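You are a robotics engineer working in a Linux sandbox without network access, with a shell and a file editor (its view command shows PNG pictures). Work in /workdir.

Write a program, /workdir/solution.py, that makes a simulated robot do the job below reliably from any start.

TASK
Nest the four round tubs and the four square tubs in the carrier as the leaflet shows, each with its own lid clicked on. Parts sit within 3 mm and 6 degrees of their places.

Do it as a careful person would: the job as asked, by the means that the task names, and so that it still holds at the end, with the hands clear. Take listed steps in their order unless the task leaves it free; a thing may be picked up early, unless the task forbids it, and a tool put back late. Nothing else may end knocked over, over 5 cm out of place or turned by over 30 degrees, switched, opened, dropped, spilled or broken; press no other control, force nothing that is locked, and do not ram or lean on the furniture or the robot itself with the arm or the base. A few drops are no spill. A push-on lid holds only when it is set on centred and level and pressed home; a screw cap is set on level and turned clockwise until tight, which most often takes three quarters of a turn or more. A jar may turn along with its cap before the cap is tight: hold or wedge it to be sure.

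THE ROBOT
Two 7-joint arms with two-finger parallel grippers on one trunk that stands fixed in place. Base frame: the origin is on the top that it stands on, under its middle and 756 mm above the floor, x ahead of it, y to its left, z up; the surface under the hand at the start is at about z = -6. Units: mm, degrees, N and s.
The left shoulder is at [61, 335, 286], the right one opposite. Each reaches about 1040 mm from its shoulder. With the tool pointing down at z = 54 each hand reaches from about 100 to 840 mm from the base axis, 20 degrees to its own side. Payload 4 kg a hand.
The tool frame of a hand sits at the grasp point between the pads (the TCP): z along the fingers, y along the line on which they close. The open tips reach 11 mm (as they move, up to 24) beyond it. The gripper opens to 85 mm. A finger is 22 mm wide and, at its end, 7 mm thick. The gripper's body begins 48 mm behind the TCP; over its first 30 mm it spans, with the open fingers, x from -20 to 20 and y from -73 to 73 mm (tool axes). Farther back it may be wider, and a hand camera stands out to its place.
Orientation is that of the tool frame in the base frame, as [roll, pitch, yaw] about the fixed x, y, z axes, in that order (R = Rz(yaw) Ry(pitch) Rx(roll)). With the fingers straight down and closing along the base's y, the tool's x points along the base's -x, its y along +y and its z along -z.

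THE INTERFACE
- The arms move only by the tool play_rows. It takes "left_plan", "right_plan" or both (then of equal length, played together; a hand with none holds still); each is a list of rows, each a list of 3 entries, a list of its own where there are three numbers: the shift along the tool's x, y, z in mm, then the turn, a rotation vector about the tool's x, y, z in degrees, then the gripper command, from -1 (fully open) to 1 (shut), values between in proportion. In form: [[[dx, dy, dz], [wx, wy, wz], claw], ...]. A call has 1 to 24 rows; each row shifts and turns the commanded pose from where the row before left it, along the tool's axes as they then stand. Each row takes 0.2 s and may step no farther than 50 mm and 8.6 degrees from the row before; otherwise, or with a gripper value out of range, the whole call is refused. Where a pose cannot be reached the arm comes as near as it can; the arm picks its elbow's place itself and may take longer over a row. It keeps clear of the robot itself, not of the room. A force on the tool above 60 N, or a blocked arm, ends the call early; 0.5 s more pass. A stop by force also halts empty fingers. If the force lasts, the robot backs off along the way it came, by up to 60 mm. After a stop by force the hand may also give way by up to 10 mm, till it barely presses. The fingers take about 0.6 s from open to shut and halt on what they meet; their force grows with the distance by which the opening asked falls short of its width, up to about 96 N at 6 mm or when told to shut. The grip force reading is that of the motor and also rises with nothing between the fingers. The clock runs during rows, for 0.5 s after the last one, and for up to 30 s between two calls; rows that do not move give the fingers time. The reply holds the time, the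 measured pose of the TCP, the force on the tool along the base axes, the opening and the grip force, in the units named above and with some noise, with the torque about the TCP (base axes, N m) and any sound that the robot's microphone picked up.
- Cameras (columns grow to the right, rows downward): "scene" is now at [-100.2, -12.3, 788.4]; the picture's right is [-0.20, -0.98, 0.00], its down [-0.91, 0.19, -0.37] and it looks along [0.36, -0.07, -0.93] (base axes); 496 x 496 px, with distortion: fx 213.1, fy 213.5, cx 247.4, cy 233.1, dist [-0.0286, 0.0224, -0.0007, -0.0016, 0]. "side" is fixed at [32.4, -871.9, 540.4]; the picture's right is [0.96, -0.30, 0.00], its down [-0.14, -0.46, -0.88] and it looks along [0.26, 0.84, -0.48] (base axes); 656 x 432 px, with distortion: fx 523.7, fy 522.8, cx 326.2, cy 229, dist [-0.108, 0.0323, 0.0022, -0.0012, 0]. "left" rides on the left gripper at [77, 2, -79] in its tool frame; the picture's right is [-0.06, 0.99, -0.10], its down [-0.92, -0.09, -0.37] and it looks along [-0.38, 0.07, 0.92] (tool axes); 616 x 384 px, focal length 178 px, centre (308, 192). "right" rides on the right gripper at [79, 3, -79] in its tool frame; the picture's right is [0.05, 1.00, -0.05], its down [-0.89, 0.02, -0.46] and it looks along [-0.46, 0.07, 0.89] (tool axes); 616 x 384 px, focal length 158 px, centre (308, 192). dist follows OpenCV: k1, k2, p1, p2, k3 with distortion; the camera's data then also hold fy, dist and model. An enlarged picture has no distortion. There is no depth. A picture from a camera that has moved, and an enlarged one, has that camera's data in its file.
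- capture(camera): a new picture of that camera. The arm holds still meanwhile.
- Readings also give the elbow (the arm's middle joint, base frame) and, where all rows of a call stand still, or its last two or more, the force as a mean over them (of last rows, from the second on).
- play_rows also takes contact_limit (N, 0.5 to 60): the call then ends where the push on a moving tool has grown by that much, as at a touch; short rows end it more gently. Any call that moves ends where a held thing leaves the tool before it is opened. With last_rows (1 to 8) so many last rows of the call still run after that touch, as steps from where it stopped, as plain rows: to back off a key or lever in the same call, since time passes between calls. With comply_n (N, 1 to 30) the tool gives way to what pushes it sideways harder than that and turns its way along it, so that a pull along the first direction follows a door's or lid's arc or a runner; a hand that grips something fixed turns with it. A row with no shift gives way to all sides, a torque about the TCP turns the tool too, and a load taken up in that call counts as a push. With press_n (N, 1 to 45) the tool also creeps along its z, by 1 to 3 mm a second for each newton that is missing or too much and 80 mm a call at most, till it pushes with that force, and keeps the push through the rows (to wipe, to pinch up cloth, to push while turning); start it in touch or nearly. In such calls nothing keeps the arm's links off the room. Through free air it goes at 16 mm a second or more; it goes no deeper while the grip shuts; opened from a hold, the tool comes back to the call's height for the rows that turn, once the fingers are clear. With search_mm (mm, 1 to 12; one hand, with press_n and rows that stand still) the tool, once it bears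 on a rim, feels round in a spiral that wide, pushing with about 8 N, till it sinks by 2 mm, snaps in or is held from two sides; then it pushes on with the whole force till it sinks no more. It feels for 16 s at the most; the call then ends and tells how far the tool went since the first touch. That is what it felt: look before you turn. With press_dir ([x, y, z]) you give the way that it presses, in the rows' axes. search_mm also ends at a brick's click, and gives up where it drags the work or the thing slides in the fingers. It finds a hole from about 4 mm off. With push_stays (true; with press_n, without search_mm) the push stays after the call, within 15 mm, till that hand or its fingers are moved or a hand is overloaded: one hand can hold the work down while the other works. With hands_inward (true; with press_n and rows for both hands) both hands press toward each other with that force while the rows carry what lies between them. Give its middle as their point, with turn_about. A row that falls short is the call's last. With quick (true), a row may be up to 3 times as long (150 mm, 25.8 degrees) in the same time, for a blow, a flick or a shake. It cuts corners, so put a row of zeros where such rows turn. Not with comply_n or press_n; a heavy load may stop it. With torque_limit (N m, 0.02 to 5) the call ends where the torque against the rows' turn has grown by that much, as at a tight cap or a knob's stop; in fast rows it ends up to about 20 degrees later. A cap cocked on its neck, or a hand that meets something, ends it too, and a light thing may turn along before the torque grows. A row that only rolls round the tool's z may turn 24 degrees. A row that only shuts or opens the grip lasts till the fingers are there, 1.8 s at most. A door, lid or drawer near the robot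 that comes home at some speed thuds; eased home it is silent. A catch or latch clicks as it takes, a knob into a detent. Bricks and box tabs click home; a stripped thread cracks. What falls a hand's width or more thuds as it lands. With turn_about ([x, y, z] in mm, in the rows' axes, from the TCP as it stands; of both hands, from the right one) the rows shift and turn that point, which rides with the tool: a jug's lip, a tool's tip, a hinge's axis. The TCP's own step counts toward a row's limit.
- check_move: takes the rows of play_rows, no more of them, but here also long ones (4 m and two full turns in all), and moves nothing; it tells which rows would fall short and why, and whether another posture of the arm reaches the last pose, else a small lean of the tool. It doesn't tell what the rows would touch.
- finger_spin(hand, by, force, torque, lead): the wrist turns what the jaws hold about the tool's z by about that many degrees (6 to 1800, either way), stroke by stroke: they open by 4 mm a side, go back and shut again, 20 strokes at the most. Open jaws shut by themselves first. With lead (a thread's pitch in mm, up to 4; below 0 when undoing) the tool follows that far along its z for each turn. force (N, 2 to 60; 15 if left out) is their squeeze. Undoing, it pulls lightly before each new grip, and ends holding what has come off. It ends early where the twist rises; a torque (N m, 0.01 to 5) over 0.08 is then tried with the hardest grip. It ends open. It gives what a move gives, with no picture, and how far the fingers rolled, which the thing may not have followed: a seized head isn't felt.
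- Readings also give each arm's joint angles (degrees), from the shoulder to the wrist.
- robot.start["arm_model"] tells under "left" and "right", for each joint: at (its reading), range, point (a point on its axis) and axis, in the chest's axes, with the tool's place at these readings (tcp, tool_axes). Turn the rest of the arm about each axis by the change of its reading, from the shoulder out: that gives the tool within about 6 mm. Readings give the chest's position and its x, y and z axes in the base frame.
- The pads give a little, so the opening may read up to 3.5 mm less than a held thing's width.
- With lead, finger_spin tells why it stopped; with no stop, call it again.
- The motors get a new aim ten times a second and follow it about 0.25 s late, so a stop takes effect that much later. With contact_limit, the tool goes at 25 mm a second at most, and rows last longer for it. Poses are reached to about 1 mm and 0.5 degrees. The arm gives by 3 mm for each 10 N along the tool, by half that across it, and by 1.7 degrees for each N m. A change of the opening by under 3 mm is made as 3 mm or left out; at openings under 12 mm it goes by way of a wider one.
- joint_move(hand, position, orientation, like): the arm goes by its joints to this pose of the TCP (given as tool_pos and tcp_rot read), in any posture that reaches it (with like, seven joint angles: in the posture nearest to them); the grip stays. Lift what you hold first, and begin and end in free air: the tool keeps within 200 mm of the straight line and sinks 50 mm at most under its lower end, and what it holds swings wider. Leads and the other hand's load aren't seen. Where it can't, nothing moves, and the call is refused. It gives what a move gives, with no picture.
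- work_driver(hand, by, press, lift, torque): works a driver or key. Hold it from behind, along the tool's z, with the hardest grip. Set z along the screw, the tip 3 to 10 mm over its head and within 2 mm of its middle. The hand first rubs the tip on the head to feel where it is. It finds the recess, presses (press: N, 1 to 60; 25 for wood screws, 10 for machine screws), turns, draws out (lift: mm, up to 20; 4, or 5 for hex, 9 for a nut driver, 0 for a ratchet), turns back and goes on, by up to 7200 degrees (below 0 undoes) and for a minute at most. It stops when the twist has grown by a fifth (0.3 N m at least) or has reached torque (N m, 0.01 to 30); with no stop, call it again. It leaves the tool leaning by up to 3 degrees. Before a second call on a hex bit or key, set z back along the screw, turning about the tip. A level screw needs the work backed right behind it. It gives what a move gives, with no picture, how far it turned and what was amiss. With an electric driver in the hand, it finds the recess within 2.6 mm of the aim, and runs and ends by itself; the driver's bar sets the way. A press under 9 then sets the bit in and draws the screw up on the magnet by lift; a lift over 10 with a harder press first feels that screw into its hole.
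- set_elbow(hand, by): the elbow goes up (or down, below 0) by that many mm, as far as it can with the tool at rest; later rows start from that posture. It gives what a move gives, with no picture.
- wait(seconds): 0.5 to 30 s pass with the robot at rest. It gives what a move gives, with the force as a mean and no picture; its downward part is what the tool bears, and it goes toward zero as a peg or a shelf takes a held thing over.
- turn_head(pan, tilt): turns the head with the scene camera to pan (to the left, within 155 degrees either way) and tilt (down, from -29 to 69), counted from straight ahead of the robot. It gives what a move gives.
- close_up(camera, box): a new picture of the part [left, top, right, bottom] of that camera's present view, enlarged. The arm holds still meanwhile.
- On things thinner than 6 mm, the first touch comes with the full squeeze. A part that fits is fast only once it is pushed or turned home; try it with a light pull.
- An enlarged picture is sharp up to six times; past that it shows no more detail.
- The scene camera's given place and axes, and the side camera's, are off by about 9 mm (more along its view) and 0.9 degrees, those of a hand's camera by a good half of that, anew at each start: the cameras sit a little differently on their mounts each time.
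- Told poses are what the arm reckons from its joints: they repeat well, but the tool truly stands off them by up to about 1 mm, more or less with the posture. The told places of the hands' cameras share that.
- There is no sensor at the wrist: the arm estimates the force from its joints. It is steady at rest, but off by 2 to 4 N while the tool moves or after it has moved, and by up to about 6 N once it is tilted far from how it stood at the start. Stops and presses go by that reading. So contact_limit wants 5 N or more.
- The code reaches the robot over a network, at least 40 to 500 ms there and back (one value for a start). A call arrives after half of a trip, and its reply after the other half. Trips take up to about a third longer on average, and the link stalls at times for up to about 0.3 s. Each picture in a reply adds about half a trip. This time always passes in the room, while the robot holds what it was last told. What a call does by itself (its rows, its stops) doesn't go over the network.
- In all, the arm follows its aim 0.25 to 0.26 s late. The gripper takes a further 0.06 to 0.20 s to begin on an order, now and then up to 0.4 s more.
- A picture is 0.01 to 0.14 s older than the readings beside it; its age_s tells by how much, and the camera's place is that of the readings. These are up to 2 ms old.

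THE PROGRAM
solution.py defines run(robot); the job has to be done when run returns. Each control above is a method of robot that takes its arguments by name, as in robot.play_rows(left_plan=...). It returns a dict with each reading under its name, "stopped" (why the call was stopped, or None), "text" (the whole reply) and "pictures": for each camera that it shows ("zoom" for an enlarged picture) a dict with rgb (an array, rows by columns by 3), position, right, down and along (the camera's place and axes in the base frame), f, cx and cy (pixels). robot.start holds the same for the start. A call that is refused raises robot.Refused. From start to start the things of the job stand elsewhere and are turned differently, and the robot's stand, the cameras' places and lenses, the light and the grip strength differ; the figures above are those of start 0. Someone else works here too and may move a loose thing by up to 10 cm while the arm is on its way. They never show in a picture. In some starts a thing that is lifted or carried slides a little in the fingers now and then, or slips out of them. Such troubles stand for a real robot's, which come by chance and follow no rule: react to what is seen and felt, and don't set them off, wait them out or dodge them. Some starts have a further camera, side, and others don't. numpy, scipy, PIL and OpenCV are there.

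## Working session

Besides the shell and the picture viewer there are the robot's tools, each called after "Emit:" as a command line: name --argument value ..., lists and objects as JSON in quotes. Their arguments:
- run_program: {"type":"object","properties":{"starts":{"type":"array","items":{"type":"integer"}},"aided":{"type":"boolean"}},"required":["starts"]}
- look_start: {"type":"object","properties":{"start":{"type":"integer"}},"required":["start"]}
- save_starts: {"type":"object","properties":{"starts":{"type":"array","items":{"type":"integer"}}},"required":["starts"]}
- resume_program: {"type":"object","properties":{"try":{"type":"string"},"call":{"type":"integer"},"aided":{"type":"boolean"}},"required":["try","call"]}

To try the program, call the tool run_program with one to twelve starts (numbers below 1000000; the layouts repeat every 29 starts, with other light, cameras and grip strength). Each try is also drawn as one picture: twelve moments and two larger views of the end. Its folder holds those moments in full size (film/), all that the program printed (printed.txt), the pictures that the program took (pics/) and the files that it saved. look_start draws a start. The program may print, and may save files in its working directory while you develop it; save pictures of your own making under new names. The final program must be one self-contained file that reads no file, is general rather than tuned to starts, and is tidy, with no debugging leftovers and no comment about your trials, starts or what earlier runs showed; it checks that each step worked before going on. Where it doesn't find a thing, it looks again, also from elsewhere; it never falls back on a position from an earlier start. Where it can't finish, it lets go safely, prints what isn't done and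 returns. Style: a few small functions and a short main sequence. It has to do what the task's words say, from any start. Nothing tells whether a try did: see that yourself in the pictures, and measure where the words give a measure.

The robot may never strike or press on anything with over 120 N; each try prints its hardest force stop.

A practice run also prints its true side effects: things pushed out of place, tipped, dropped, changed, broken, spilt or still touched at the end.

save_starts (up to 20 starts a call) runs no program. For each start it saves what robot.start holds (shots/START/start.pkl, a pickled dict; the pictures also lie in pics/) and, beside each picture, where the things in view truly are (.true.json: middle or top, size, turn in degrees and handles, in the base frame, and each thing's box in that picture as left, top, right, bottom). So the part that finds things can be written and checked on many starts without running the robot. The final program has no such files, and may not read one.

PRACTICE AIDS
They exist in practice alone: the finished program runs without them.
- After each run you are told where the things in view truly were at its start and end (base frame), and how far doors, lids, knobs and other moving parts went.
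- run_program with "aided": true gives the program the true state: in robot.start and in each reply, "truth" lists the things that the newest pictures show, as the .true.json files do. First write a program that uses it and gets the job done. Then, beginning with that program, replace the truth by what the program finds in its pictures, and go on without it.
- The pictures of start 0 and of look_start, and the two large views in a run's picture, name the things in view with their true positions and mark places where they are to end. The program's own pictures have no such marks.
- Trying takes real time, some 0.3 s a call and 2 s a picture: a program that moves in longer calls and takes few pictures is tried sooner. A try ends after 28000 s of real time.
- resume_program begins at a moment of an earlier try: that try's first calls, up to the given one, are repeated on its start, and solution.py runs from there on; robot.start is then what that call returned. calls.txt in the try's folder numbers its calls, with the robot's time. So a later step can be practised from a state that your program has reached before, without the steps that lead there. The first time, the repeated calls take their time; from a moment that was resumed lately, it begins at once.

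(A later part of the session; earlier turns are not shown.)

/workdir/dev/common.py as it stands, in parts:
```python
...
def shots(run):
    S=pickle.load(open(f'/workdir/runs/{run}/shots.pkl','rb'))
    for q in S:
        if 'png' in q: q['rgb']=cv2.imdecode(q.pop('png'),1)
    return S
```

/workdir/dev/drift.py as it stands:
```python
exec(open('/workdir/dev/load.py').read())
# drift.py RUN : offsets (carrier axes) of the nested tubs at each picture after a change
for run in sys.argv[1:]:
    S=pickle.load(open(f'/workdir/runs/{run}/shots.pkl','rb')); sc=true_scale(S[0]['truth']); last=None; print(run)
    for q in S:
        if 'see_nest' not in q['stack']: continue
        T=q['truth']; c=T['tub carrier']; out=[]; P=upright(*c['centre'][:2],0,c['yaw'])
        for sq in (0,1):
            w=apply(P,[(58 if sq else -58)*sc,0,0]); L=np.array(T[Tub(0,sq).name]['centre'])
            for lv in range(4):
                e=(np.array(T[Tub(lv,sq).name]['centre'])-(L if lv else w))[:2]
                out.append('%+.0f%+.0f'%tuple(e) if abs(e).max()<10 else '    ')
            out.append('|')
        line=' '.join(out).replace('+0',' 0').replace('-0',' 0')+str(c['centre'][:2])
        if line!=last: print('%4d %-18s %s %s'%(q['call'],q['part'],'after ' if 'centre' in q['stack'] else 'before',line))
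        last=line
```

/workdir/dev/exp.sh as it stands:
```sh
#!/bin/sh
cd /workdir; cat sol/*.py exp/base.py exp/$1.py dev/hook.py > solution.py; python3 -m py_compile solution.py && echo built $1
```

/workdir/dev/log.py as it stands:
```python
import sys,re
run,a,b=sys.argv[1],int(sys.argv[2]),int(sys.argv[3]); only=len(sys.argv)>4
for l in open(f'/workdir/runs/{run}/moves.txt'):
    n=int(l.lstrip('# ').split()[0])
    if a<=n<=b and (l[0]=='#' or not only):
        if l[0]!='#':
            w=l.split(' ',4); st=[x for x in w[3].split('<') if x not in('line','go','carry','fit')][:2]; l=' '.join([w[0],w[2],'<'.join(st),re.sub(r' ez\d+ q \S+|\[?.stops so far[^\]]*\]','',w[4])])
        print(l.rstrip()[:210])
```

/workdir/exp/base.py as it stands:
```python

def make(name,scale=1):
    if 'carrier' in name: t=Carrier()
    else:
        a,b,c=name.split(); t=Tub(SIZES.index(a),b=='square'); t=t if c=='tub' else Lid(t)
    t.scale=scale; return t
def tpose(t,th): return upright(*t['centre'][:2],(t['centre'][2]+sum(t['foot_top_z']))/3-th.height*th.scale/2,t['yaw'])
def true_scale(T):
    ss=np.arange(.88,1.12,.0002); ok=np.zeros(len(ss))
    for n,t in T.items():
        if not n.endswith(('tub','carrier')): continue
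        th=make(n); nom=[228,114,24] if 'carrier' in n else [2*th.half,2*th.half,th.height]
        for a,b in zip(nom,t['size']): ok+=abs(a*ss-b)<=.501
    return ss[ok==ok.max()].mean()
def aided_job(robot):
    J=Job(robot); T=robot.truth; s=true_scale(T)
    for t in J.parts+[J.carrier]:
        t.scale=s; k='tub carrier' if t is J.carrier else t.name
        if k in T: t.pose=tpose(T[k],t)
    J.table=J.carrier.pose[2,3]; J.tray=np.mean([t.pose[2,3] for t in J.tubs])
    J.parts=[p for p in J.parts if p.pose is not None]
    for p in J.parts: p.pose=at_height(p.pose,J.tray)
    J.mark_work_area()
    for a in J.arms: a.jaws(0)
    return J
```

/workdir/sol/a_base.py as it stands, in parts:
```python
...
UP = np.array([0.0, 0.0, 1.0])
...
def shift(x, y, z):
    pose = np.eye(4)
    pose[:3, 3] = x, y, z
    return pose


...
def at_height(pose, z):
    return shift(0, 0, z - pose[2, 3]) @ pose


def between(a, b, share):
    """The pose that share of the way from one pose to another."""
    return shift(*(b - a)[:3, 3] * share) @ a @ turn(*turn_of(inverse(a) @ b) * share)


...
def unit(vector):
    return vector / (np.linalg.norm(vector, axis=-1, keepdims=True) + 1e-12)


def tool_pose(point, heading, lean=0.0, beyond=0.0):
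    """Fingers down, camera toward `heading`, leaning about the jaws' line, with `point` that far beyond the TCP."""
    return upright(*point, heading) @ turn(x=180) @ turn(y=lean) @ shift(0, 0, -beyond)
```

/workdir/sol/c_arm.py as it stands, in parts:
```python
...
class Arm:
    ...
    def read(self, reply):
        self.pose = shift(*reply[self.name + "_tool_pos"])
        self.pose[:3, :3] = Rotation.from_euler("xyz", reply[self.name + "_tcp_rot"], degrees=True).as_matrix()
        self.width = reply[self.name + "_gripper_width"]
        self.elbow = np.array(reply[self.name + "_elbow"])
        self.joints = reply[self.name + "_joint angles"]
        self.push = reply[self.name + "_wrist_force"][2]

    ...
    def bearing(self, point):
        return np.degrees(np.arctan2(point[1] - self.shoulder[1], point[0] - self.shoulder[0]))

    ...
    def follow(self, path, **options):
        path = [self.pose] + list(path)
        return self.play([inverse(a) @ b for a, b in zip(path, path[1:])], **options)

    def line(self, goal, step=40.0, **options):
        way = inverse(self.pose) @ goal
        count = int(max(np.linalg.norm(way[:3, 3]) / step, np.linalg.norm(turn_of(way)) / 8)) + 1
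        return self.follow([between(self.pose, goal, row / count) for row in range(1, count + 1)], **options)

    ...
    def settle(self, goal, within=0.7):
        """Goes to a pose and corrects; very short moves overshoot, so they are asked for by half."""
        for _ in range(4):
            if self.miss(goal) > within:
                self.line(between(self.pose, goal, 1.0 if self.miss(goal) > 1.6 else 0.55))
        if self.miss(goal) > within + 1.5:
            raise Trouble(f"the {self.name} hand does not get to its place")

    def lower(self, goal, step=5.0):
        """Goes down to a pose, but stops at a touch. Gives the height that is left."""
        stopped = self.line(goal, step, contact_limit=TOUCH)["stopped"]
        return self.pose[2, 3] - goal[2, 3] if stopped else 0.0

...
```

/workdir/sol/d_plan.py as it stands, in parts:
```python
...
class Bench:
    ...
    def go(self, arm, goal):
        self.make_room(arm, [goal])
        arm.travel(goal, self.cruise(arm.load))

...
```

```bash
cd /workdir; python3 dev/log.py 015_start7 105 115 | cut -c1-180; echo; grep -E "^(46[3-9]|47[0-2]) " runs/015_start12/moves.txt | cut -c1-210; grep " l " runs/015_start12/moves.txt | awk '$1<469' | tail -1 | cut -c1-200; echo; python3 dev/log.py 015_start1 380 470 x | grep -v -E "held|see " | cut -c1-150 | head -40
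```

```text
105 r lift<pick_up [392,44.7,130.2] [179.7,-0.1,89.8] F[1.5,-0.3,-1.0] w64.0 ([393,45,82.0],90,0)
106 r rise<pick_up [392.3,45,238.7] [179.7,-0.1,89.8] F[1,-0.4,-0.1] w64.0 ([393,45,190.0],90,0)
# 107 held large square tub 0.46 0.51 1.01 [-0.2,-0.6,0.5] at[392.5,44.1,191.2] ERR[-0.5,0.1,1.2] a0.1
108 r travel<peer [254.1,154.7,239.0] [-179.9,0,83.6] F[1.6,-1,-1.4] w64.0 ([254,155,191.0],84,1)
# 109 see carrier 0.68 at[322.7,226.4,11.5] ERR[-1.3,0.4,-0.5] a0.2
# 110 held large square tub 0.47 0.49 1.58 [0.1,0.3,0.4] at[254.1,154.3,191.6] ERR[0.1,-0.7,0.6] a0.0 TILT1
111 r travel<put_in [261,234.6,239.0] [179.7,0.1,82.6] F[1.3,0.2,-0.6] w64.0 ([262,235,191.0],83,0)
112 r settle<travel [261.4,233.9,132.2] [-180,-0.1,83.1] F[1.6,-0.1,-0.6] w64.0 ([262,234,84.0],83,0)
# 113 check carrier 0.21 12.56 at[335.1,224.4,11.5] ERR[11.1,-1.6,-0.5] a-1.0
# 113 TROUBLE large square tub the nest is not where it was
114 r rise<empty_hand [260.9,233.7,238.4] [-179.9,-0.1,83.1] F[0.6,0.7,-0.7] w64.0 ([261,234,190.0],83,1)
# 115 held large square tub 0.43 0.47 1.47 [0.2,0.3,0.3] at[261.1,233.5,191.2] ERR[-0.9,-0.5,1.2] a0.4

463 665.7 l line<rise<travel<go<peer<centre<fit<<lambda><persi [334.8,226.1,147.0] [-180,-0.1,-50.6] F[0.5,0,-2.3] w20.7 ez682 q -119/-19/-125/126/-23/45/60 ([334,225,39.0],-141,0) 
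464 666.9 l travel<go<peer<centre<fit<<lambda><persist [283.2,283.8,147.3] [-180,-0.2,-50.5] F[1.3,-1.7,-0.8] w20.7 ez700 q -119/-10/-119/136/-14/40/61 ([334,225,39.0],-141,0) 
466 673.1 l travel<make_room<carry<fit<<lambda><persist [60.3,588.6,331.3] [-180,-0.3,90.1] F[0.5,-0.6,-0.5] w20.7 ez627 q -164/36/-118/107/32/92/-49 ([320,-184,26.0],-71,0) 
467 679.3 l unwind<make_room<carry<fit<<lambda><persist [60.8,588.7,331.1] [-180,-0.3,90.1] F[1.1,-2.2,-1.1] w20.7 ez703 q -88/-7/2/108/0/78/-0 ([320,-184,26.0],-71,0) 
468 680.6 r jaws<loosen<pick_up<carry<fit<<lambda><persist [243.4,-511.9,332.6] [179.7,-0.2,-45.2] F[-0.7,0.7,1.2] w26.1 ez704 q -50/-7/-5/108/-0/79/0 ([320,-184,26.0],-71,0) 
469 683.6 r travel<go<pick_up<carry<fit<<lambda><persist [303.7,-260.8,208.0] [178.1,-0.8,22.8] F[-1.9,5,3.4] w25.5 ez707 q -18/1/-36/126/3/52/4 ([320,-184,26.0],-71,0) ['stops so far: 1,the hardest at 76 N','s
470 688.0 l travel<go<seek_carrier<take_stock<<lambda><persist [247.3,255.2,264.1] [-179.8,-0.2,15.7] F[-1,0.6,-0.3] w20.7 ez673 q -52/-22/-49/124/-18/72/-5 ([320,-184,26.0],-71,0) ['stops so far: 1,the hardest
472 690.0 r travel<go<overviews<seek<take_stock<<lambda><persi [343.7,-142.1,262.6] [-179.9,0.3,33.6] F[-0.6,0.2,0.2] w26.1 ez699 q -3/12/-43/106/8/66/-9 ([320,-184,26.0],-71,0) ['stops so far: 1,the hardest at
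467 679.3 l unwind<make_room<carry<fit<<lambda><persist [60.8,588.7,331.1] [-180,-0.3,90.1] F[1.1,-2.2,-1.1] w20.7 ez703 q -88/-7/2/108/0/78/-0 ([320,-184,26.0],-71,0) 

# 383 down tiny round lid [-0.2,0.0,-4.2]
# 383 TROUBLE tiny round lid it does not click
# 396 seek carrier 0.49 at[325.6,195.3,5.5] ERR[0.6,1.3,-0.5] a0.8
# 398 seek tiny round lid 0.88 at[294.4,7.6,24.2] ERR[1.4,-0.4,-0.8]
# 402 seek2 tiny round lid 0.92 at[293.5,8.0,25.7] ERR[0.5,-0.0,0.7]
# 404 nest large round tub 0.70 0.25 at[326.1,135.1,41.9] ERR[0.1,0.1,-0.1]
# 404 nest medium round tub 0.69 0.68 at[326.0,136.0,34.9] ERR[-0.0,1.0,-0.1]
# 404 nest small round tub 0.76 0.14 at[327.1,135.6,27.9] ERR[0.1,0.6,-0.1]
# 404 nest tiny round tub 0.49 -1.88 at[326.2,134.3,20.9] ERR[0.2,0.3,-0.1]
# 404 error medium round tub [-0.1,0.9] 0.00
# 404 error small round tub [1.0,0.4] -0.00
# 404 error tiny round tub [0.1,-0.9] -0.00
# 404 error medium round tub [-0.1,0.9] 0.00
# 404 error small round tub [1.0,0.4] -0.00
# 404 error tiny round tub [0.1,-0.9] -0.00
# 404 error medium round tub [-0.1,0.9] 0.00
# 404 error small round tub [1.0,0.4] -0.00
# 404 error tiny round tub [0.1,-0.9] -0.00
# 404 error medium round tub [-0.1,0.9] 0.00
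# 404 error small round tub [1.0,0.4] -0.00
# 404 error tiny round tub [0.1,-0.9] -0.00
# 404 move tiny round lid 0.65 right 0 30.00 60.95 False
# 420 nest large round tub 0.64 0.18 at[327.1,134.9,41.9] ERR[1.1,-0.1,-0.1]
# 420 nest medium round tub 0.62 1.16 at[326.7,135.5,34.9] ERR[0.7,0.5,-0.1]
# 420 nest small round tub 0.69 -0.19 at[327.7,135.2,27.9] ERR[0.7,0.2,-0.1]
# 420 nest tiny round tub 0.51 -2.78 at[326.9,134.0,20.9] ERR[0.9,-0.0,-0.1]
# 424 check large round tub 0.45 0.52 at[326.9,134.4,41.9] ERR[0.9,-0.6,-0.1]
# 438 down tiny round lid [0.1,0.7,-4.3]
# 438 TROUBLE tiny round lid it does not click
# 453 seek carrier 0.53 at[325.5,195.5,5.5] ERR[0.5,1.5,-0.5] a0.8
# 455 seek tiny round lid 0.88 at[292.7,8.9,24.3] ERR[0.7,-0.1,-0.7]
# 459 seek2 tiny round lid 0.92 at[292.1,9.3,25.7] ERR[0.1,0.3,0.7]
# 461 nest large round tub 0.67 0.17 at[326.0,135.2,41.9] ERR[0.0,0.2,-0.1]
# 461 nest medium round tub 0.71 0.55 at[326.0,136.2,34.9] ERR[-0.0,0.2,-0.1]
# 461 nest small round tub 0.79 0.16 at[327.0,135.8,27.9] ERR[-0.0,0.8,-0.1]
# 461 nest tiny round tub 0.48 -2.08 at[325.6,134.4,20.9] ERR[0.6,0.4,-0.1]
# 461 error medium round tub [-0.0,1.0] 0.00
# 461 error small round tub [0.9,0.6] -0.00
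# 461 error tiny round tub [-0.4,-0.8] -0.00
# 461 error medium round tub [-0.0,1.0] 0.00
```

```bash
cd /workdir && python3 dev/drift.py 015_start4 015_start12 | cut -c1-100
```

```text
015_start4
  78 large square tub   before                     |                     |[265.0, 276.0]
  92 large square tub   after                      |  0 0                |[265.0, 276.0]
 126 large round tub    after  -1+1                |  0 0                |[265.0, 276.0]
 157 medium square tub  after  -1+1                |  0 0 +1+1           |[265.0, 276.0]
 231 medium round tub   after  -1+1 +1+1           |  0 0 +1+1           |[265.0, 276.0]
 262 small square tub   after  -1+1 +1+1           |  0 0 +1+1 +1 0      |[265.0, 276.0]
 321 small round tub    after  -1+1 +1+1  0-1      |  0 0 +1+1 +1 0      |[265.0, 276.0]
 349 tiny square tub    after  -1+1 +1+1  0-1      |  0 0 +1+1 +1 0 +1+1 |[265.0, 276.0]
 408 tiny round tub     after  -1+1 +1+1  0-1  0+1 |  0 0 +1+1 +1 0 +1+1 |[265.0, 276.0]
 448 tiny round lid     after  -1+1 +1+1  0+1 +1+2 |  0 0 +1+1 +1 0 +1+1 |[265.0, 276.0]
 465 tiny round lid     after  -1+1 +1+1  0+1 -1 0 |  0 0 +1+1 +1 0 +1+1 |[265.0, 276.0]
 532 tiny square lid    after  -1+1 +1+1  0+1 -1 0 |  0 0 +1+1 +1+1 +2+2 |[265.0, 276.0]
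 546 tiny square lid    after  -1+1 +1+1  0+1 -1 0 |  0 0 +1+1 +1+1  0+1 |[265.0, 276.0]
 585 small square lid   after  -1+1 +1+1  0+1 -1 0 |  0 0 +1+1  0+2 -1+2 |[265.0, 276.0]
 600 small square lid   after  -1+1 +1+1  0+1 -1 0 |  0 0 +1+1  0+1  0+1 |[265.0, 276.0]
 673 small round lid    after  -1+1 +1+1  0+2  0+1 |  0 0 +1+1  0+1  0+1 |[265.0, 276.0]
 774 medium square lid  after  -1+1 +1+1  0+2  0+1 |  0 0  0+2  0+2  0+2 |[265.0, 276.0]
 811 large square lid   after   0+2  0 0 -1+1 -1 0 | +1+1  0+1  0+1 -1+1 |[265.0, 276.0]
 845 large round lid    after   0+1  0+1 -1+2 -1+1 | +1+1  0+1  0+1 -1+1 |[265.0, 276.0]
015_start12
  79 large square tub   before                     |                     |[295.0, 269.0]
  93 large square tub   after                      | +2+1                |[295.0, 269.0]
 122 large round tub    after   0+1                | +2+1                |[295.0, 269.0]
 136 large round tub    after   0-1                | +2+1                |[295.0, 269.0]
 166 medium square tub  after   0-1                | +2+1  0-1           |[295.0, 269.0]
 218 medium round tub   after   0-1 +1 0           | +2+1  0-1           |[295.0, 269.0]
 256 small square tub   after   0-1 +1 0           | +1+1 +1-1 +1 0      |[295.0, 269.0]
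 273 small square tub   after   0-1 +1 0           | +2+1  0 0  0+1      |[295.0, 269.0]
 334 small round tub    after   0-1 +1 0 +1-1      | +2+1  0 0  0+1      |[295.0, 269.0]
 370 tiny square tub    after   0-1 +1 0 +1-1      | +2+1 +1 0  0+1 +1+1 |[295.0, 269.0]
 425 tiny round tub     after   0-1 +1 0 +1-1  0+1 | +2+1 +1 0  0+1 +1+1 |[295.0, 269.0]
 465 tiny square lid    after   0-1 +1 0 +1-1  0+1 | +2+1  0 0  0+1  0+1 |[295.0, 269.0]
 515 tiny round lid     after   0-1 +1 0 +1 0  0+1 | +2+1  0 0  0+1  0+1 |[295.0, 269.0]
 531 tiny round lid     after   0-1 +1 0 +1 0  0 0 | +2+1  0 0  0+1  0+1 |[295.0, 269.0]
 569 small square lid   after   0-1 +1 0 +1 0  0 0 | +2+1  0 0  0+2  0+2 |[295.0, 269.0]
 586 small square lid   after   0-1 +1 0 +1 0  0 0 | +2+1  0 0 -1-1 -1-1 |[295.0, 269.0]
 652 small round lid    after   0-1 +1+1 +1 0  0 0 | +2+1  0 0 -1-1 -1-1 |[295.0, 269.0]
 686 medium round lid   after   0-1 +2+2 +2+1 +1+1 | +2+1  0 0 -1-1 -1-1 |[295.0, 269.0]
 702 medium round lid   after   0-1 +2 0 +1-1 +1-1 | +2+1  0 0 -1-1 -1-1 |[295.0, 269.0]
 739 medium square lid  after   0-1 +2 0 +1-1 +1-1 | +2+1 +1-1 -1-2 -1-2 |[295.0, 269.0]
 776 large square lid   after   0-1 +2 0 +1-1 +1-1 | +1+1 +2-1  0-2  0-2 |[295.0, 269.0]
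 836 large round lid    after   0-1 +2 0 +2-1 +1-1 | +1+1 +2-1  0-2  0-2 |[295.0, 269.0]
```

```bash
cd /workdir && python3 dev/log.py 015_start1 425 440 | cut -c1-150; python3 dev/log.py 015_start4 436 448 | cut -c1-150;  python3 dev/log.py 015_start4 757 772 | cut -c1-150
```

```text
# 425 held tiny round lid 0.67 0.67 1.26 [-0.2,-0.3,-0.2] at[327.3,134.6,112.5] ERR[1.3,-0.4,-0.5]
426 r settle<put_in [326.9,134.6,128.8] [-179.6,0,61.1] F[-2.8,-1.7,-1.0] w16.0 ([326,136,101.0],106,0)
427 r lower<feel_down [327,134,75.2] [-179.6,0,60.7] F[-2.2,-0.3,0.5] w16.0 ([327,135,47.0],106,0)
428 r settle<aim_above [327.2,134.2,76.8] [-179.6,0,61.2] F[-1.8,-0.3,0.5] w16.0 ([327,135,49.0],106,0)
429 r settle<aim_above [326.1,133.8,75.7] [-179.6,0,61.2] F[-1.8,0.5,0.7] w16.0 ([326,135,48.0],106,0)
430 r lower<feel_down [326.6,134.3,69.1] [-179.6,0,61.2] F[-2.3,-0.2,1.0] w16.0 ([326,135,41.0],106,0)
431 r press_until_click<click_on [326.2,133.1,67.5] [-179.6,0,61.2] F[-1.1,0,2.9] w16.0 ([326,134,40.0],106,0)
432 r press_until_click<click_on [326.7,133.8,67.1] [-179.6,-0.1,61.2] F[-1.2,-0.5,8.0] w16.0 ([326,135,39.0],106,0)
433 r press_until_click<click_on [326.6,134.1,66.9] [-179.7,-0.4,61.1] F[0.2,0.6,11.2] w16.0 ([326,135,39.0],106,0)
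434 r press_until_click<click_on [326.5,134.7,66.5] [-179.7,-0.5,61.2] F[-0.5,0.3,15.9] w16.0 ([326,136,39.0],106,0)
435 r press_until_click<click_on [326.6,135,66.2] [-179.7,-0.8,61.2] F[-2.1,0.9,20.2] w16.0 ([326,136,39.0],106,0)
436 r press_until_click<click_on [326.8,134.7,63.8] [-179.7,-1,61.2] F[-2,1.2,19.7] w16.0 ([326,136,39.0],106,0)
437 r press_until_click<click_on [326.4,134.1,61.7] [-179.7,-1,61.2] F[-1.7,-0.3,21.3] w16.0 ([326,136,39.0],106,0)
438 r press_until_click<click_on [326.6,134.2,62.8] [-179.6,0,61.2] F[-3.5,0.6,2.4] w16.0 ([326,135,40.0],106,1)
# 438 down tiny round lid [0.1,0.7,-4.3]
# 438 TROUBLE tiny round lid it does not click
439 r rise<empty_hand [326.7,133.3,163.0] [-179.6,0,61.1] F[-2.7,1.1,-1.1] w16.0 ([326,134,140.0],106,1)
# 440 held tiny round lid 0.64 0.64 0.47 [0.3,0.8,5.4] at[327.4,134.6,140.0] ERR[1.4,-0.4,-0.0] TILT1
436 r press_until_click<click_on [286.9,328.1,61.0] [-179.9,-0.7,67.0] F[0.5,1.4,9.5] w14.8 ([287,328,32.0],-53,0)
437 r press_until_click<click_on [287.1,328.1,60.8] [-179.9,-0.8,67.0] F[0.3,0.5,13.3] w14.8 ([287,328,32.0],-53,0)
438 r press_until_click<click_on [287.1,328.1,60.7] [-179.8,-1,67.0] F[0.2,0.5,16.8] w14.8 ([287,328,32.0],-53,1)
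439 r press_until_click<click_on [287.1,328.4,60.5] [-179.9,-1.2,67.0] F[0.4,0,20.2] w14.8 ([287,329,32.0],-53,0)
440 r press_until_click<click_on [286.9,328.5,60.4] [-179.9,-1.5,67.0] F[0.7,0.8,23.3] w14.8 ([287,329,31.0],-53,0)
441 r press_until_click<click_on [286.7,328.4,60.0] [-179.8,-1.7,67.0] F[0.2,0.5,26.5] w14.8 ([287,329,31.0],-53,0)
442 r press_until_click<click_on [287.1,328,58.6] [-179.8,-1.8,66.9] F[0.2,0.9,26.6] w14.8 ([287,329,30.0],-53,0) ['heard: snap']
443 r press_until_click<click_on [287.2,328.3,60.0] [-180,-0.4,67.0] F[0.2,0.6,2.2] w14.8 ([287,328,31.0],-53,1)
# 443 down tiny round lid [0.7,0.4,1.0]
444 r jaws<loosen [286.8,328.2,58.3] [-179.9,-0.1,67.1] F[-0.5,0.9,-0.5] w19.2 ([287,328,31.0],-53,0)
445 r lift<let_go [287.1,328,79.3] [-179.9,-0.2,67.1] F[0.6,0.5,-2.2] w19.2 ([287,328,31.0],-53,0)
446 r rise<travel [286.5,328,134.4] [-179.8,-0.1,67.1] F[0.3,1,-0.5] w19.2 ([287,328,31.0],-53,0)
447 r travel<peer [257.2,256,134.4] [-179.8,-0.2,67.0] F[1.3,-0.2,0.0] w19.2 ([287,328,31.0],-53,0)
# 448 nest large round tub 0.43 1.88 at[285.8,326.4,34.2] ERR[-0.2,0.4,-0.8]
# 448 nest medium round tub 0.39 2.56 at[285.5,326.8,27.9] ERR[-1.5,-0.2,-0.1]
# 448 nest small round tub 0.72 1.53 at[285.5,327.5,21.6] ERR[-0.5,0.5,-0.4]
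# 448 nest tiny round lid 0.86 -0.45 at[286.2,328.1,31.3] ERR[-0.8,0.1,0.3]
# 448 error tiny round lid [1.0,1.5] -0.00
757 r settle<put_in [245.9,230.8,115.1] [-179.9,-0.3,65.8] F[0.9,1.1,0.0] w14.8 ([244,228,87.0],66,0)
758 r lower<feel_down [245.7,231.1,96.7] [-179.9,-0.3,65.9] F[0.8,-0.3,1.1] w14.8 ([244,228,68.0],66,0)
759 r settle<aim_above [245.7,231.3,97.8] [-179.9,-0.3,65.9] F[1.1,-0.3,0.2] w14.8 ([244,228,70.0],66,0)
760 r lower<feel_down [244.6,232.1,91.6] [-179.9,-0.3,65.9] F[1.3,-0.2,0.9] w14.8 ([243,229,63.0],66,0)
761 r press_until_click<click_on [244.8,232.1,91.4] [-179.9,-0.4,65.9] F[0.8,0,5.0] w14.8 ([243,229,63.0],66,0)
762 r press_until_click<click_on [244.8,232.2,91.3] [180,-0.4,65.8] F[1.3,-0.5,9.0] w14.8 ([243,229,63.0],66,0)
763 r press_until_click<click_on [244.7,232.1,91.1] [180,-0.6,65.8] F[1.4,0.1,12.6] w14.8 ([243,229,63.0],66,0)
764 r press_until_click<click_on [244.5,232.5,90.9] [180,-0.6,65.8] F[1.2,-1.4,17.6] w14.8 ([243,230,63.0],66,0)
765 r press_until_click<click_on [244.4,232.8,90.7] [179.8,-0.6,65.8] F[1.4,-0.9,22.4] w14.8 ([243,230,62.0],66,0)
766 r press_until_click<click_on [244.5,232.8,90.6] [179.9,-0.7,65.8] F[0.7,-0.7,24.5] w14.8 ([243,230,62.0],66,0)
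767 r press_until_click<click_on [244.5,232.6,90.5] [-180,-1,65.8] F[0.5,0.1,27.6] w14.8 ([243,230,62.0],66,0)
768 r press_until_click<click_on [244.8,232.1,89.6] [-180,-1.1,65.8] F[-0.9,-0.7,32.8] w14.8 ([243,230,61.0],66,0) ['heard: snap']
769 r press_until_click<click_on [245.2,232.6,90.4] [179.9,-0.1,65.8] F[0.2,-1.1,3.7] w14.8 ([244,230,62.0],66,1)
# 769 down medium square lid [0.0,1.0,1.4]
770 r jaws<loosen [244.3,231.4,89.3] [179.9,-0.1,65.8] F[0.2,-0.4,-0.1] w24.4 ([243,229,62.0],66,0)
771 r lift<let_go [244.5,231.8,109.6] [180,-0.1,65.8] F[1,0,-1.5] w24.4 ([243,229,62.0],66,0)
772 r rise<travel [244.4,231.8,135.0] [179.9,-0.2,65.8] F[0.7,1.1,-1.7] w24.4 ([243,229,62.0],66,0)
```

View /workdir/runs/015_start12/film.png

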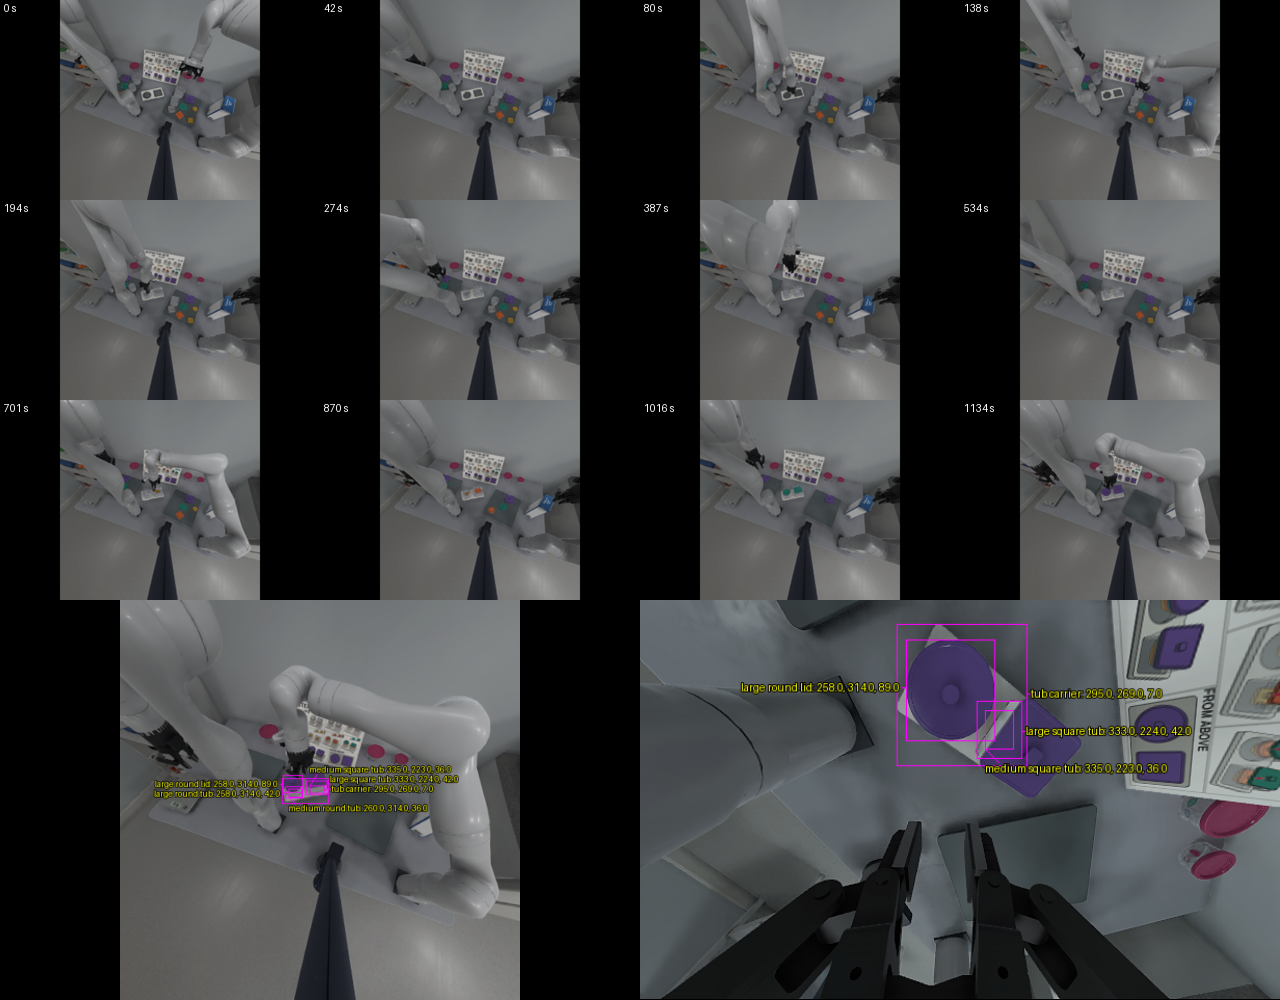

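```bash
cd /workdir && ls shots/12 shots/12/pics; python3 - <<'E'
exec(open('/workdir/dev/load.py').read())
S=pickle.load(open('runs/015_start12/shots.pkl','rb'))
for q in S:
    if q['hand']=='right' and q['call']<75: print(q['call'],q['stack'][:3],q['tp'])
E
cat dev/pics.py
```

```text
shots/12:
pics
start.pkl

shots/12/pics:
000_left.json
000_left.png
000_left.true.json
000_right.json
000_right.png
000_right.true.json
000_scene.json
000_scene.png
000_scene.true.json
000_side.json
000_side.png
000_side.true.json
2 ['__init__', '__init__'] [376.6, 10.6, 333.7]
10 ['look', 'find_carrier', 'calibrate_cameras'] [319.8, -330.5, 330.2]
26 ['look', 'views_of_carrier', 'calibrate_cameras'] [265.3, 271.6, 253.0]
28 ['look', 'views_of_carrier', 'calibrate_cameras'] [235.3, 276.1, 155.3]
30 ['look', 'views_of_carrier', 'calibrate_cameras'] [296.5, 268.9, 155.5]
32 ['look', 'views_of_carrier', 'calibrate_cameras'] [258.3, 175.3, 155.3]
34 ['look', 'views_of_carrier', 'calibrate_cameras'] [344.5, 232.5, 154.7]
36 ['look', 'views_of_carrier', 'calibrate_cameras'] [319.3, 250.6, 255.2]
46 ['look', 'overviews', 'survey'] [177.1, -153.1, 263.6]
48 ['look', 'overviews', 'survey'] [344.7, -139.5, 263.4]
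69 ['look', 'see_loose', 'pick_up'] [411.7, 17.0, 154.4]
71 ['look', 'see_loose', 'pick_up'] [410.7, 15.4, 134.2]
import sys; sys.path.insert(0,'/workdir/dev')
from common import *
# pics.py cols scale run:call,call ...
ims=[]
for a in sys.argv[3:]:
    run,cs=a.split(':'); S=pickle.load(open(f'/workdir/runs/{run}/shots.pkl','rb'))
    for c in cs.split(','):
        q=min(S,key=lambda q:abs(q['call']-int(c))); im=cv2.imdecode(q['png'],1); im=np.clip(im*min(2,130/im.mean()),0,255).astype(np.uint8)
        im=cv2.resize(im,None,fx=float(sys.argv[2]),fy=float(sys.argv[2]),interpolation=cv2.INTER_AREA); cv2.putText(im,f"{run[9:]}:{q['call']}",(4,16),0,.55,(255,0,0),2); ims.append(im)
save('a.png',mosaic(ims,int(sys.argv[1])))
```

```bash
cd /workdir && python3 - <<'E'
import cv2,numpy as np,pickle
a=cv2.imread('shots/12/pics/000_side.png'); S=pickle.load(open('runs/015_start12/shots.pkl','rb'))
b=cv2.imdecode([q for q in S if q['call']==10][0]['png'],1)[:,:,::-1]
b=cv2.resize(b,(693,432))
cv2.imwrite('view/a.png',np.clip(np.hstack([a,b])*1.4,0,255).astype(np.uint8))
E
grep -E "^469 " runs/015_start12/moves.txt | cut -c200-; grep -E "^ *46[89]" runs/015_start12/calls.txt | cut -c1-300
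```

```text
at 76 N','stopped in row 12 (right hand): the force on the tool passed its limit at 76 N (the readings are from after the stop); the commanded pose is now the measured one']
468 680.6 s play_rows
469 683.6 s play_rows
```

View /workdir/view/a.png

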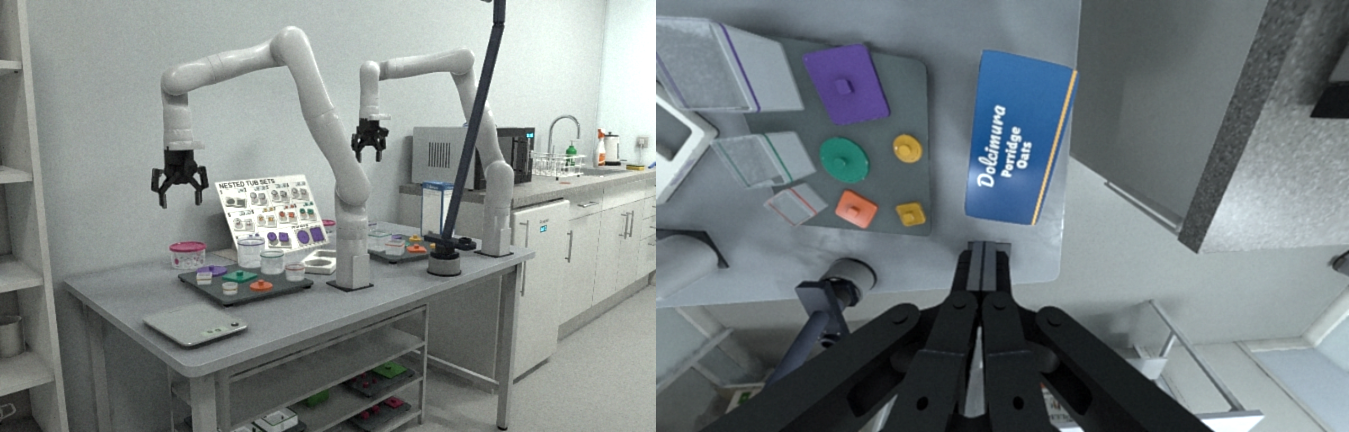

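```bash
cd /workdir && n=$(grep TROUBLE runs/015_start8/moves.txt | awk '{print $2}'); python3 dev/log.py 015_start8 $((n-12)) $((n+2)) | cut -c1-160; n=$(grep TROUBLE runs/015_start3/moves.txt | awk '{print $2}'); python3 dev/log.py 015_start3 $((n-1)) $((n+22)) x | cut -c1-130; python3 dev/pics.py 2 1 015_start3:$n 015_start8:$(( $(grep TROUBLE runs/015_start8/moves.txt | awk '{print $2}') -11 )); for s in 1 2 3 4 8 11 12; do echo -n "$s: unwind $(grep -c 'unwind<limber' runs/015_start$s/moves.txt) "; grep -v '^#' runs/015_start$s/moves.txt | awk '{split($11,q,"/"); for(i=1;i<=7;i++){a=q[i]<0?-q[i]:q[i]; if(a>m[i])m[i]=a}} END{for(i=1;i<=7;i++)printf "%d ",m[i]; print ""}'; done
```

```text
538 r lift<pick_up [345.6,253,65.4] [180,0.1,82.9] F[-0.1,0.8,-0.6] w14.7 ([345,254,39.0],-97,0)
539 r rise<pick_up [345.8,253.4,149.6] [180,0.1,82.9] F[0.7,1.3,0.9] w14.7 ([346,254,123.0],-98,0)
# 540 held medium square lid 0.73 0.73 0.44 [-0.1,-0.2,-0.7] at[345.7,252.9,122.6] ERR[-0.3,-1.1,-0.4] a0.4
541 r travel<peer [238.4,-107.6,147.1] [-179.9,-0.2,53.3] F[0.8,1.5,0.2] w14.7 ([239,-107,120.0],-127,0)
# 542 nest large square tub 0.61 1.17 at[286.0,-44.3,36.4] ERR[0.0,-0.3,-0.6] a0.1
# 542 nest medium square tub 0.41 1.87 at[286.4,-43.9,30.1] ERR[0.4,0.1,0.1] a0.4
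# 543 held medium square lid 0.65 0.65 0.42 [0.2,0.1,0.1] at[238.5,-107.6,120.5] ERR[-0.5,-0.6,0.5] a0.1
544 r travel<put_in [286.4,-43.6,149.5] [-179.8,0,53.3] F[-0.3,1.6,0.6] w14.7 ([287,-43,123.0],-127,0)
545 r settle<travel [286.7,-44.9,127.9] [-180,0.1,53.4] F[0.1,1,1.5] w14.7 ([287,-45,101.0],-127,0)
# 546 held medium square lid 0.66 0.66 0.28 [-0.2,-0.2,-0.2] at[286.3,-45.3,101.0] ERR[-0.7,-0.3,0.0] a0.1
547 r settle<put_in [286,-43.9,116.9] [-179.9,0.2,53.4] F[0.4,0.9,1.7] w14.7 ([286,-44,90.0],-127,0)
548 r lower<feel_down [286.5,-43.4,100.1] [-180,0.1,53.4] F[0.8,1.1,0.8] w14.7 ([287,-43,73.0],-127,0)
549 r lower<feel_down [286.3,-43.2,97.4] [-180,0.2,53.4] F[0.4,1.2,0.9] w14.7 ([286,-43,70.0],-127,0) ['stopped in row 2 (right hand): CONTACT']
550 r lower<feel_down [286.4,-42.9,96.7] [-180,-0.1,53.8] F[0.1,1.2,0.6] w14.7 ([287,-43,70.0],-127,1) ['stopped in row 1 (right hand): CONTACT']
# 550 TROUBLE medium square lid something is in the right hand's way
551 r rise<empty_hand [286.3,-43.4,150.0] [-180,-0.1,53.8] F[1.9,1.6,-0.8] w14.7 ([286,-43,123.0],-126,1)
# 552 held medium square lid 0.66 0.66 1.34 [-0.1,-0.7,0.1] at[286.1,-44.3,123.3] ERR[0.1,-1.3,0.3] a-0.4 TILT1
# 294 nest large round tub 0.47 0.65 at[335.7,-51.2,46.0] ERR[0.7,-0.2,-1.0]
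# 294 nest medium round tub 0.45 2.33 at[335.8,-51.8,38.9] ERR[-0.2,-0.8,-1.1]
# 294 nest small round tub 0.61 1.35 at[335.8,-51.4,31.8] ERR[0.8,-0.4,-0.2]
# 294 nest tiny round tub 0.22 6.51 at[336.0,-50.5,24.7] ERR[-1.0,0.5,-0.3]
# 294 TROUBLE tiny round tub the tiny round tub is not seen in its nest
# 296 seek carrier 0.48 at[278.1,-30.9,9.1] ERR[0.1,-0.9,0.1] a-1.0
# 298 seek tiny round tub 0.47 at[336.3,-50.9,24.7] ERR[-0.7,0.1,-0.3]
# 300 seek2 tiny round tub 0.64 at[336.6,-51.0,24.5] ERR[-0.4,-0.0,-0.5]
# 302 nest large round tub 0.51 0.74 at[335.3,-51.0,46.0] ERR[0.3,-0.0,-1.0]
# 302 nest medium round tub 0.41 2.26 at[335.7,-51.0,38.9] ERR[-0.3,-0.0,-1.1]
# 302 nest small round tub 0.66 1.25 at[335.2,-51.3,31.8] ERR[0.2,-0.3,-0.2]
# 302 nest tiny round tub 0.31 5.69 at[335.5,-50.1,24.7] ERR[-1.5,0.9,-0.3]
# 302 error medium round tub [0.4,0.1] -0.00
# 302 error small round tub [0.1,-0.2] -0.00
# 302 error tiny round tub [-0.1,0.9] -0.00
# 302 error medium round tub [0.4,0.1] -0.00
# 302 error small round tub [0.1,-0.2] -0.00
# 302 error tiny round tub [-0.1,0.9] -0.00
# 302 error medium round tub [0.4,0.1] -0.00
# 302 error small round tub [0.1,-0.2] -0.00
# 302 error tiny round tub [-0.1,0.9] -0.00
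# 302 error medium round tub [0.4,0.1] -0.00
# 302 error small round tub [0.1,-0.2] -0.00
# 302 error tiny round tub [-0.1,0.9] -0.00
# 302 move tiny square tub 3.54 right 0 -10.55 160.27 False
# 308 see tiny square tub 0.84 at[327.8,317.9,32.0] ERR[-0.2,0.9,1.0] a-0.7
# 310 see tiny square tub 0.68 at[327.6,318.0,31.8] ERR[-0.4,1.0,0.8] a-0.8
# 316 held tiny square tub 0.45 0.46 1.67 [1.1,0.7,1.6] at[328.7,317.5,149.3] ERR[0.7,0.5,2.3] a-0.5
1: unwind 0 72 65 64 140 53 84 138 
2: unwind 2 126 62 128 144 53 91 130 
3: unwind 1 112 76 137 140 51 99 142 
4: unwind 1 136 70 135 143 48 103 134 
8: unwind 0 110 76 139 140 49 97 139 
11: unwind 0 106 76 133 137 50 98 147 
12: unwind 1 164 70 141 143 50 95 133 
```

View /workdir/view/a.png

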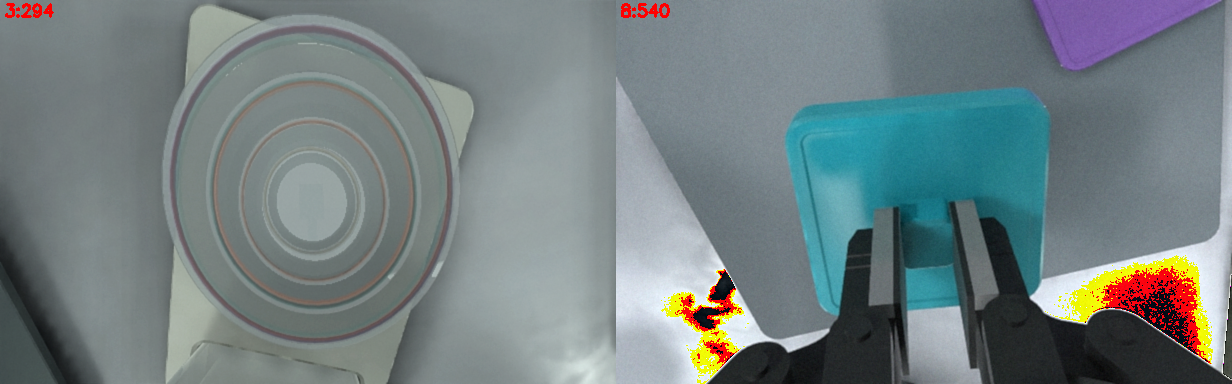

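```bash
cd /workdir
cat > exp/ctrl2.py <<'E'

def run(robot):
    J=aided_job(robot); rng=np.random.default_rng(1); R={}
    def rec(k,arm,goal):
        u=unit((goal[:3,3]-arm.shoulder)*[1,1,0]); e=(arm.pose-goal)[:3,3]; R.setdefault(k,[]).append([e@u,e@np.cross(UP,u),e[2]])
    for arm in J.arms:
        sg=np.sign(arm.shoulder[1])
        for x,y in ((300,250),(330,0),(300,-230)):
            goal=tool_pose([x,y*sg,170],arm.bearing([x,y*sg])+rng.uniform(-60,60))
            up=lambda h: shift(0,0,h)@goal
            def begin(): arm.line(shift(*rng.uniform(-20,20,2),60)@goal); arm.line(up(30))
            J.go(arm,up(60))
            for rep in range(3):
                begin(); arm.settle(up(24)); arm.lower(up(9)); arm.settle(up(9)); arm.lower(up(2)); rec('A',arm,up(2))
                for i in range(3):
                    arm.follow([shift(0,0,4)@arm.pose,up(6),up(4),up(2)]); rec(f'hop{i}',arm,up(2))
                begin()
                for h in (22,15,9,2): arm.lower(up(h)); rec(f'B{h}',arm,up(h))
                for i in range(3):
                    arm.line(shift(*(up(2)-arm.pose)[:2,3]*.5,0)@arm.pose); rec(f'xy{i}',arm,up(2))
                begin()
                for h in (22,15,9,2):
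                    arm.lower(at_height(between(arm.pose,up(h),.5),goal[2,3]+h),step=2.0); rec(f'half{h}',arm,up(h))
                for i in range(3):
                    g=at_height(between(arm.pose,up(2),.6),goal[2,3]+2); arm.follow([shift(0,0,4)@g,shift(0,0,4)@g,shift(0,0,2)@g,g]); rec(f'hophalf{i}',arm,up(2))
    for k,v in R.items():
        v=np.array(v); d=np.hypot(v[:,0],v[:,1]); print(k,np.round(np.sqrt((v**2).mean(0)),2),'p<.4 %.2f max %.1f'%((d<.4).mean(),d.max()))
E
dev/exp.sh ctrl2
```

```text
built ctrl2
```

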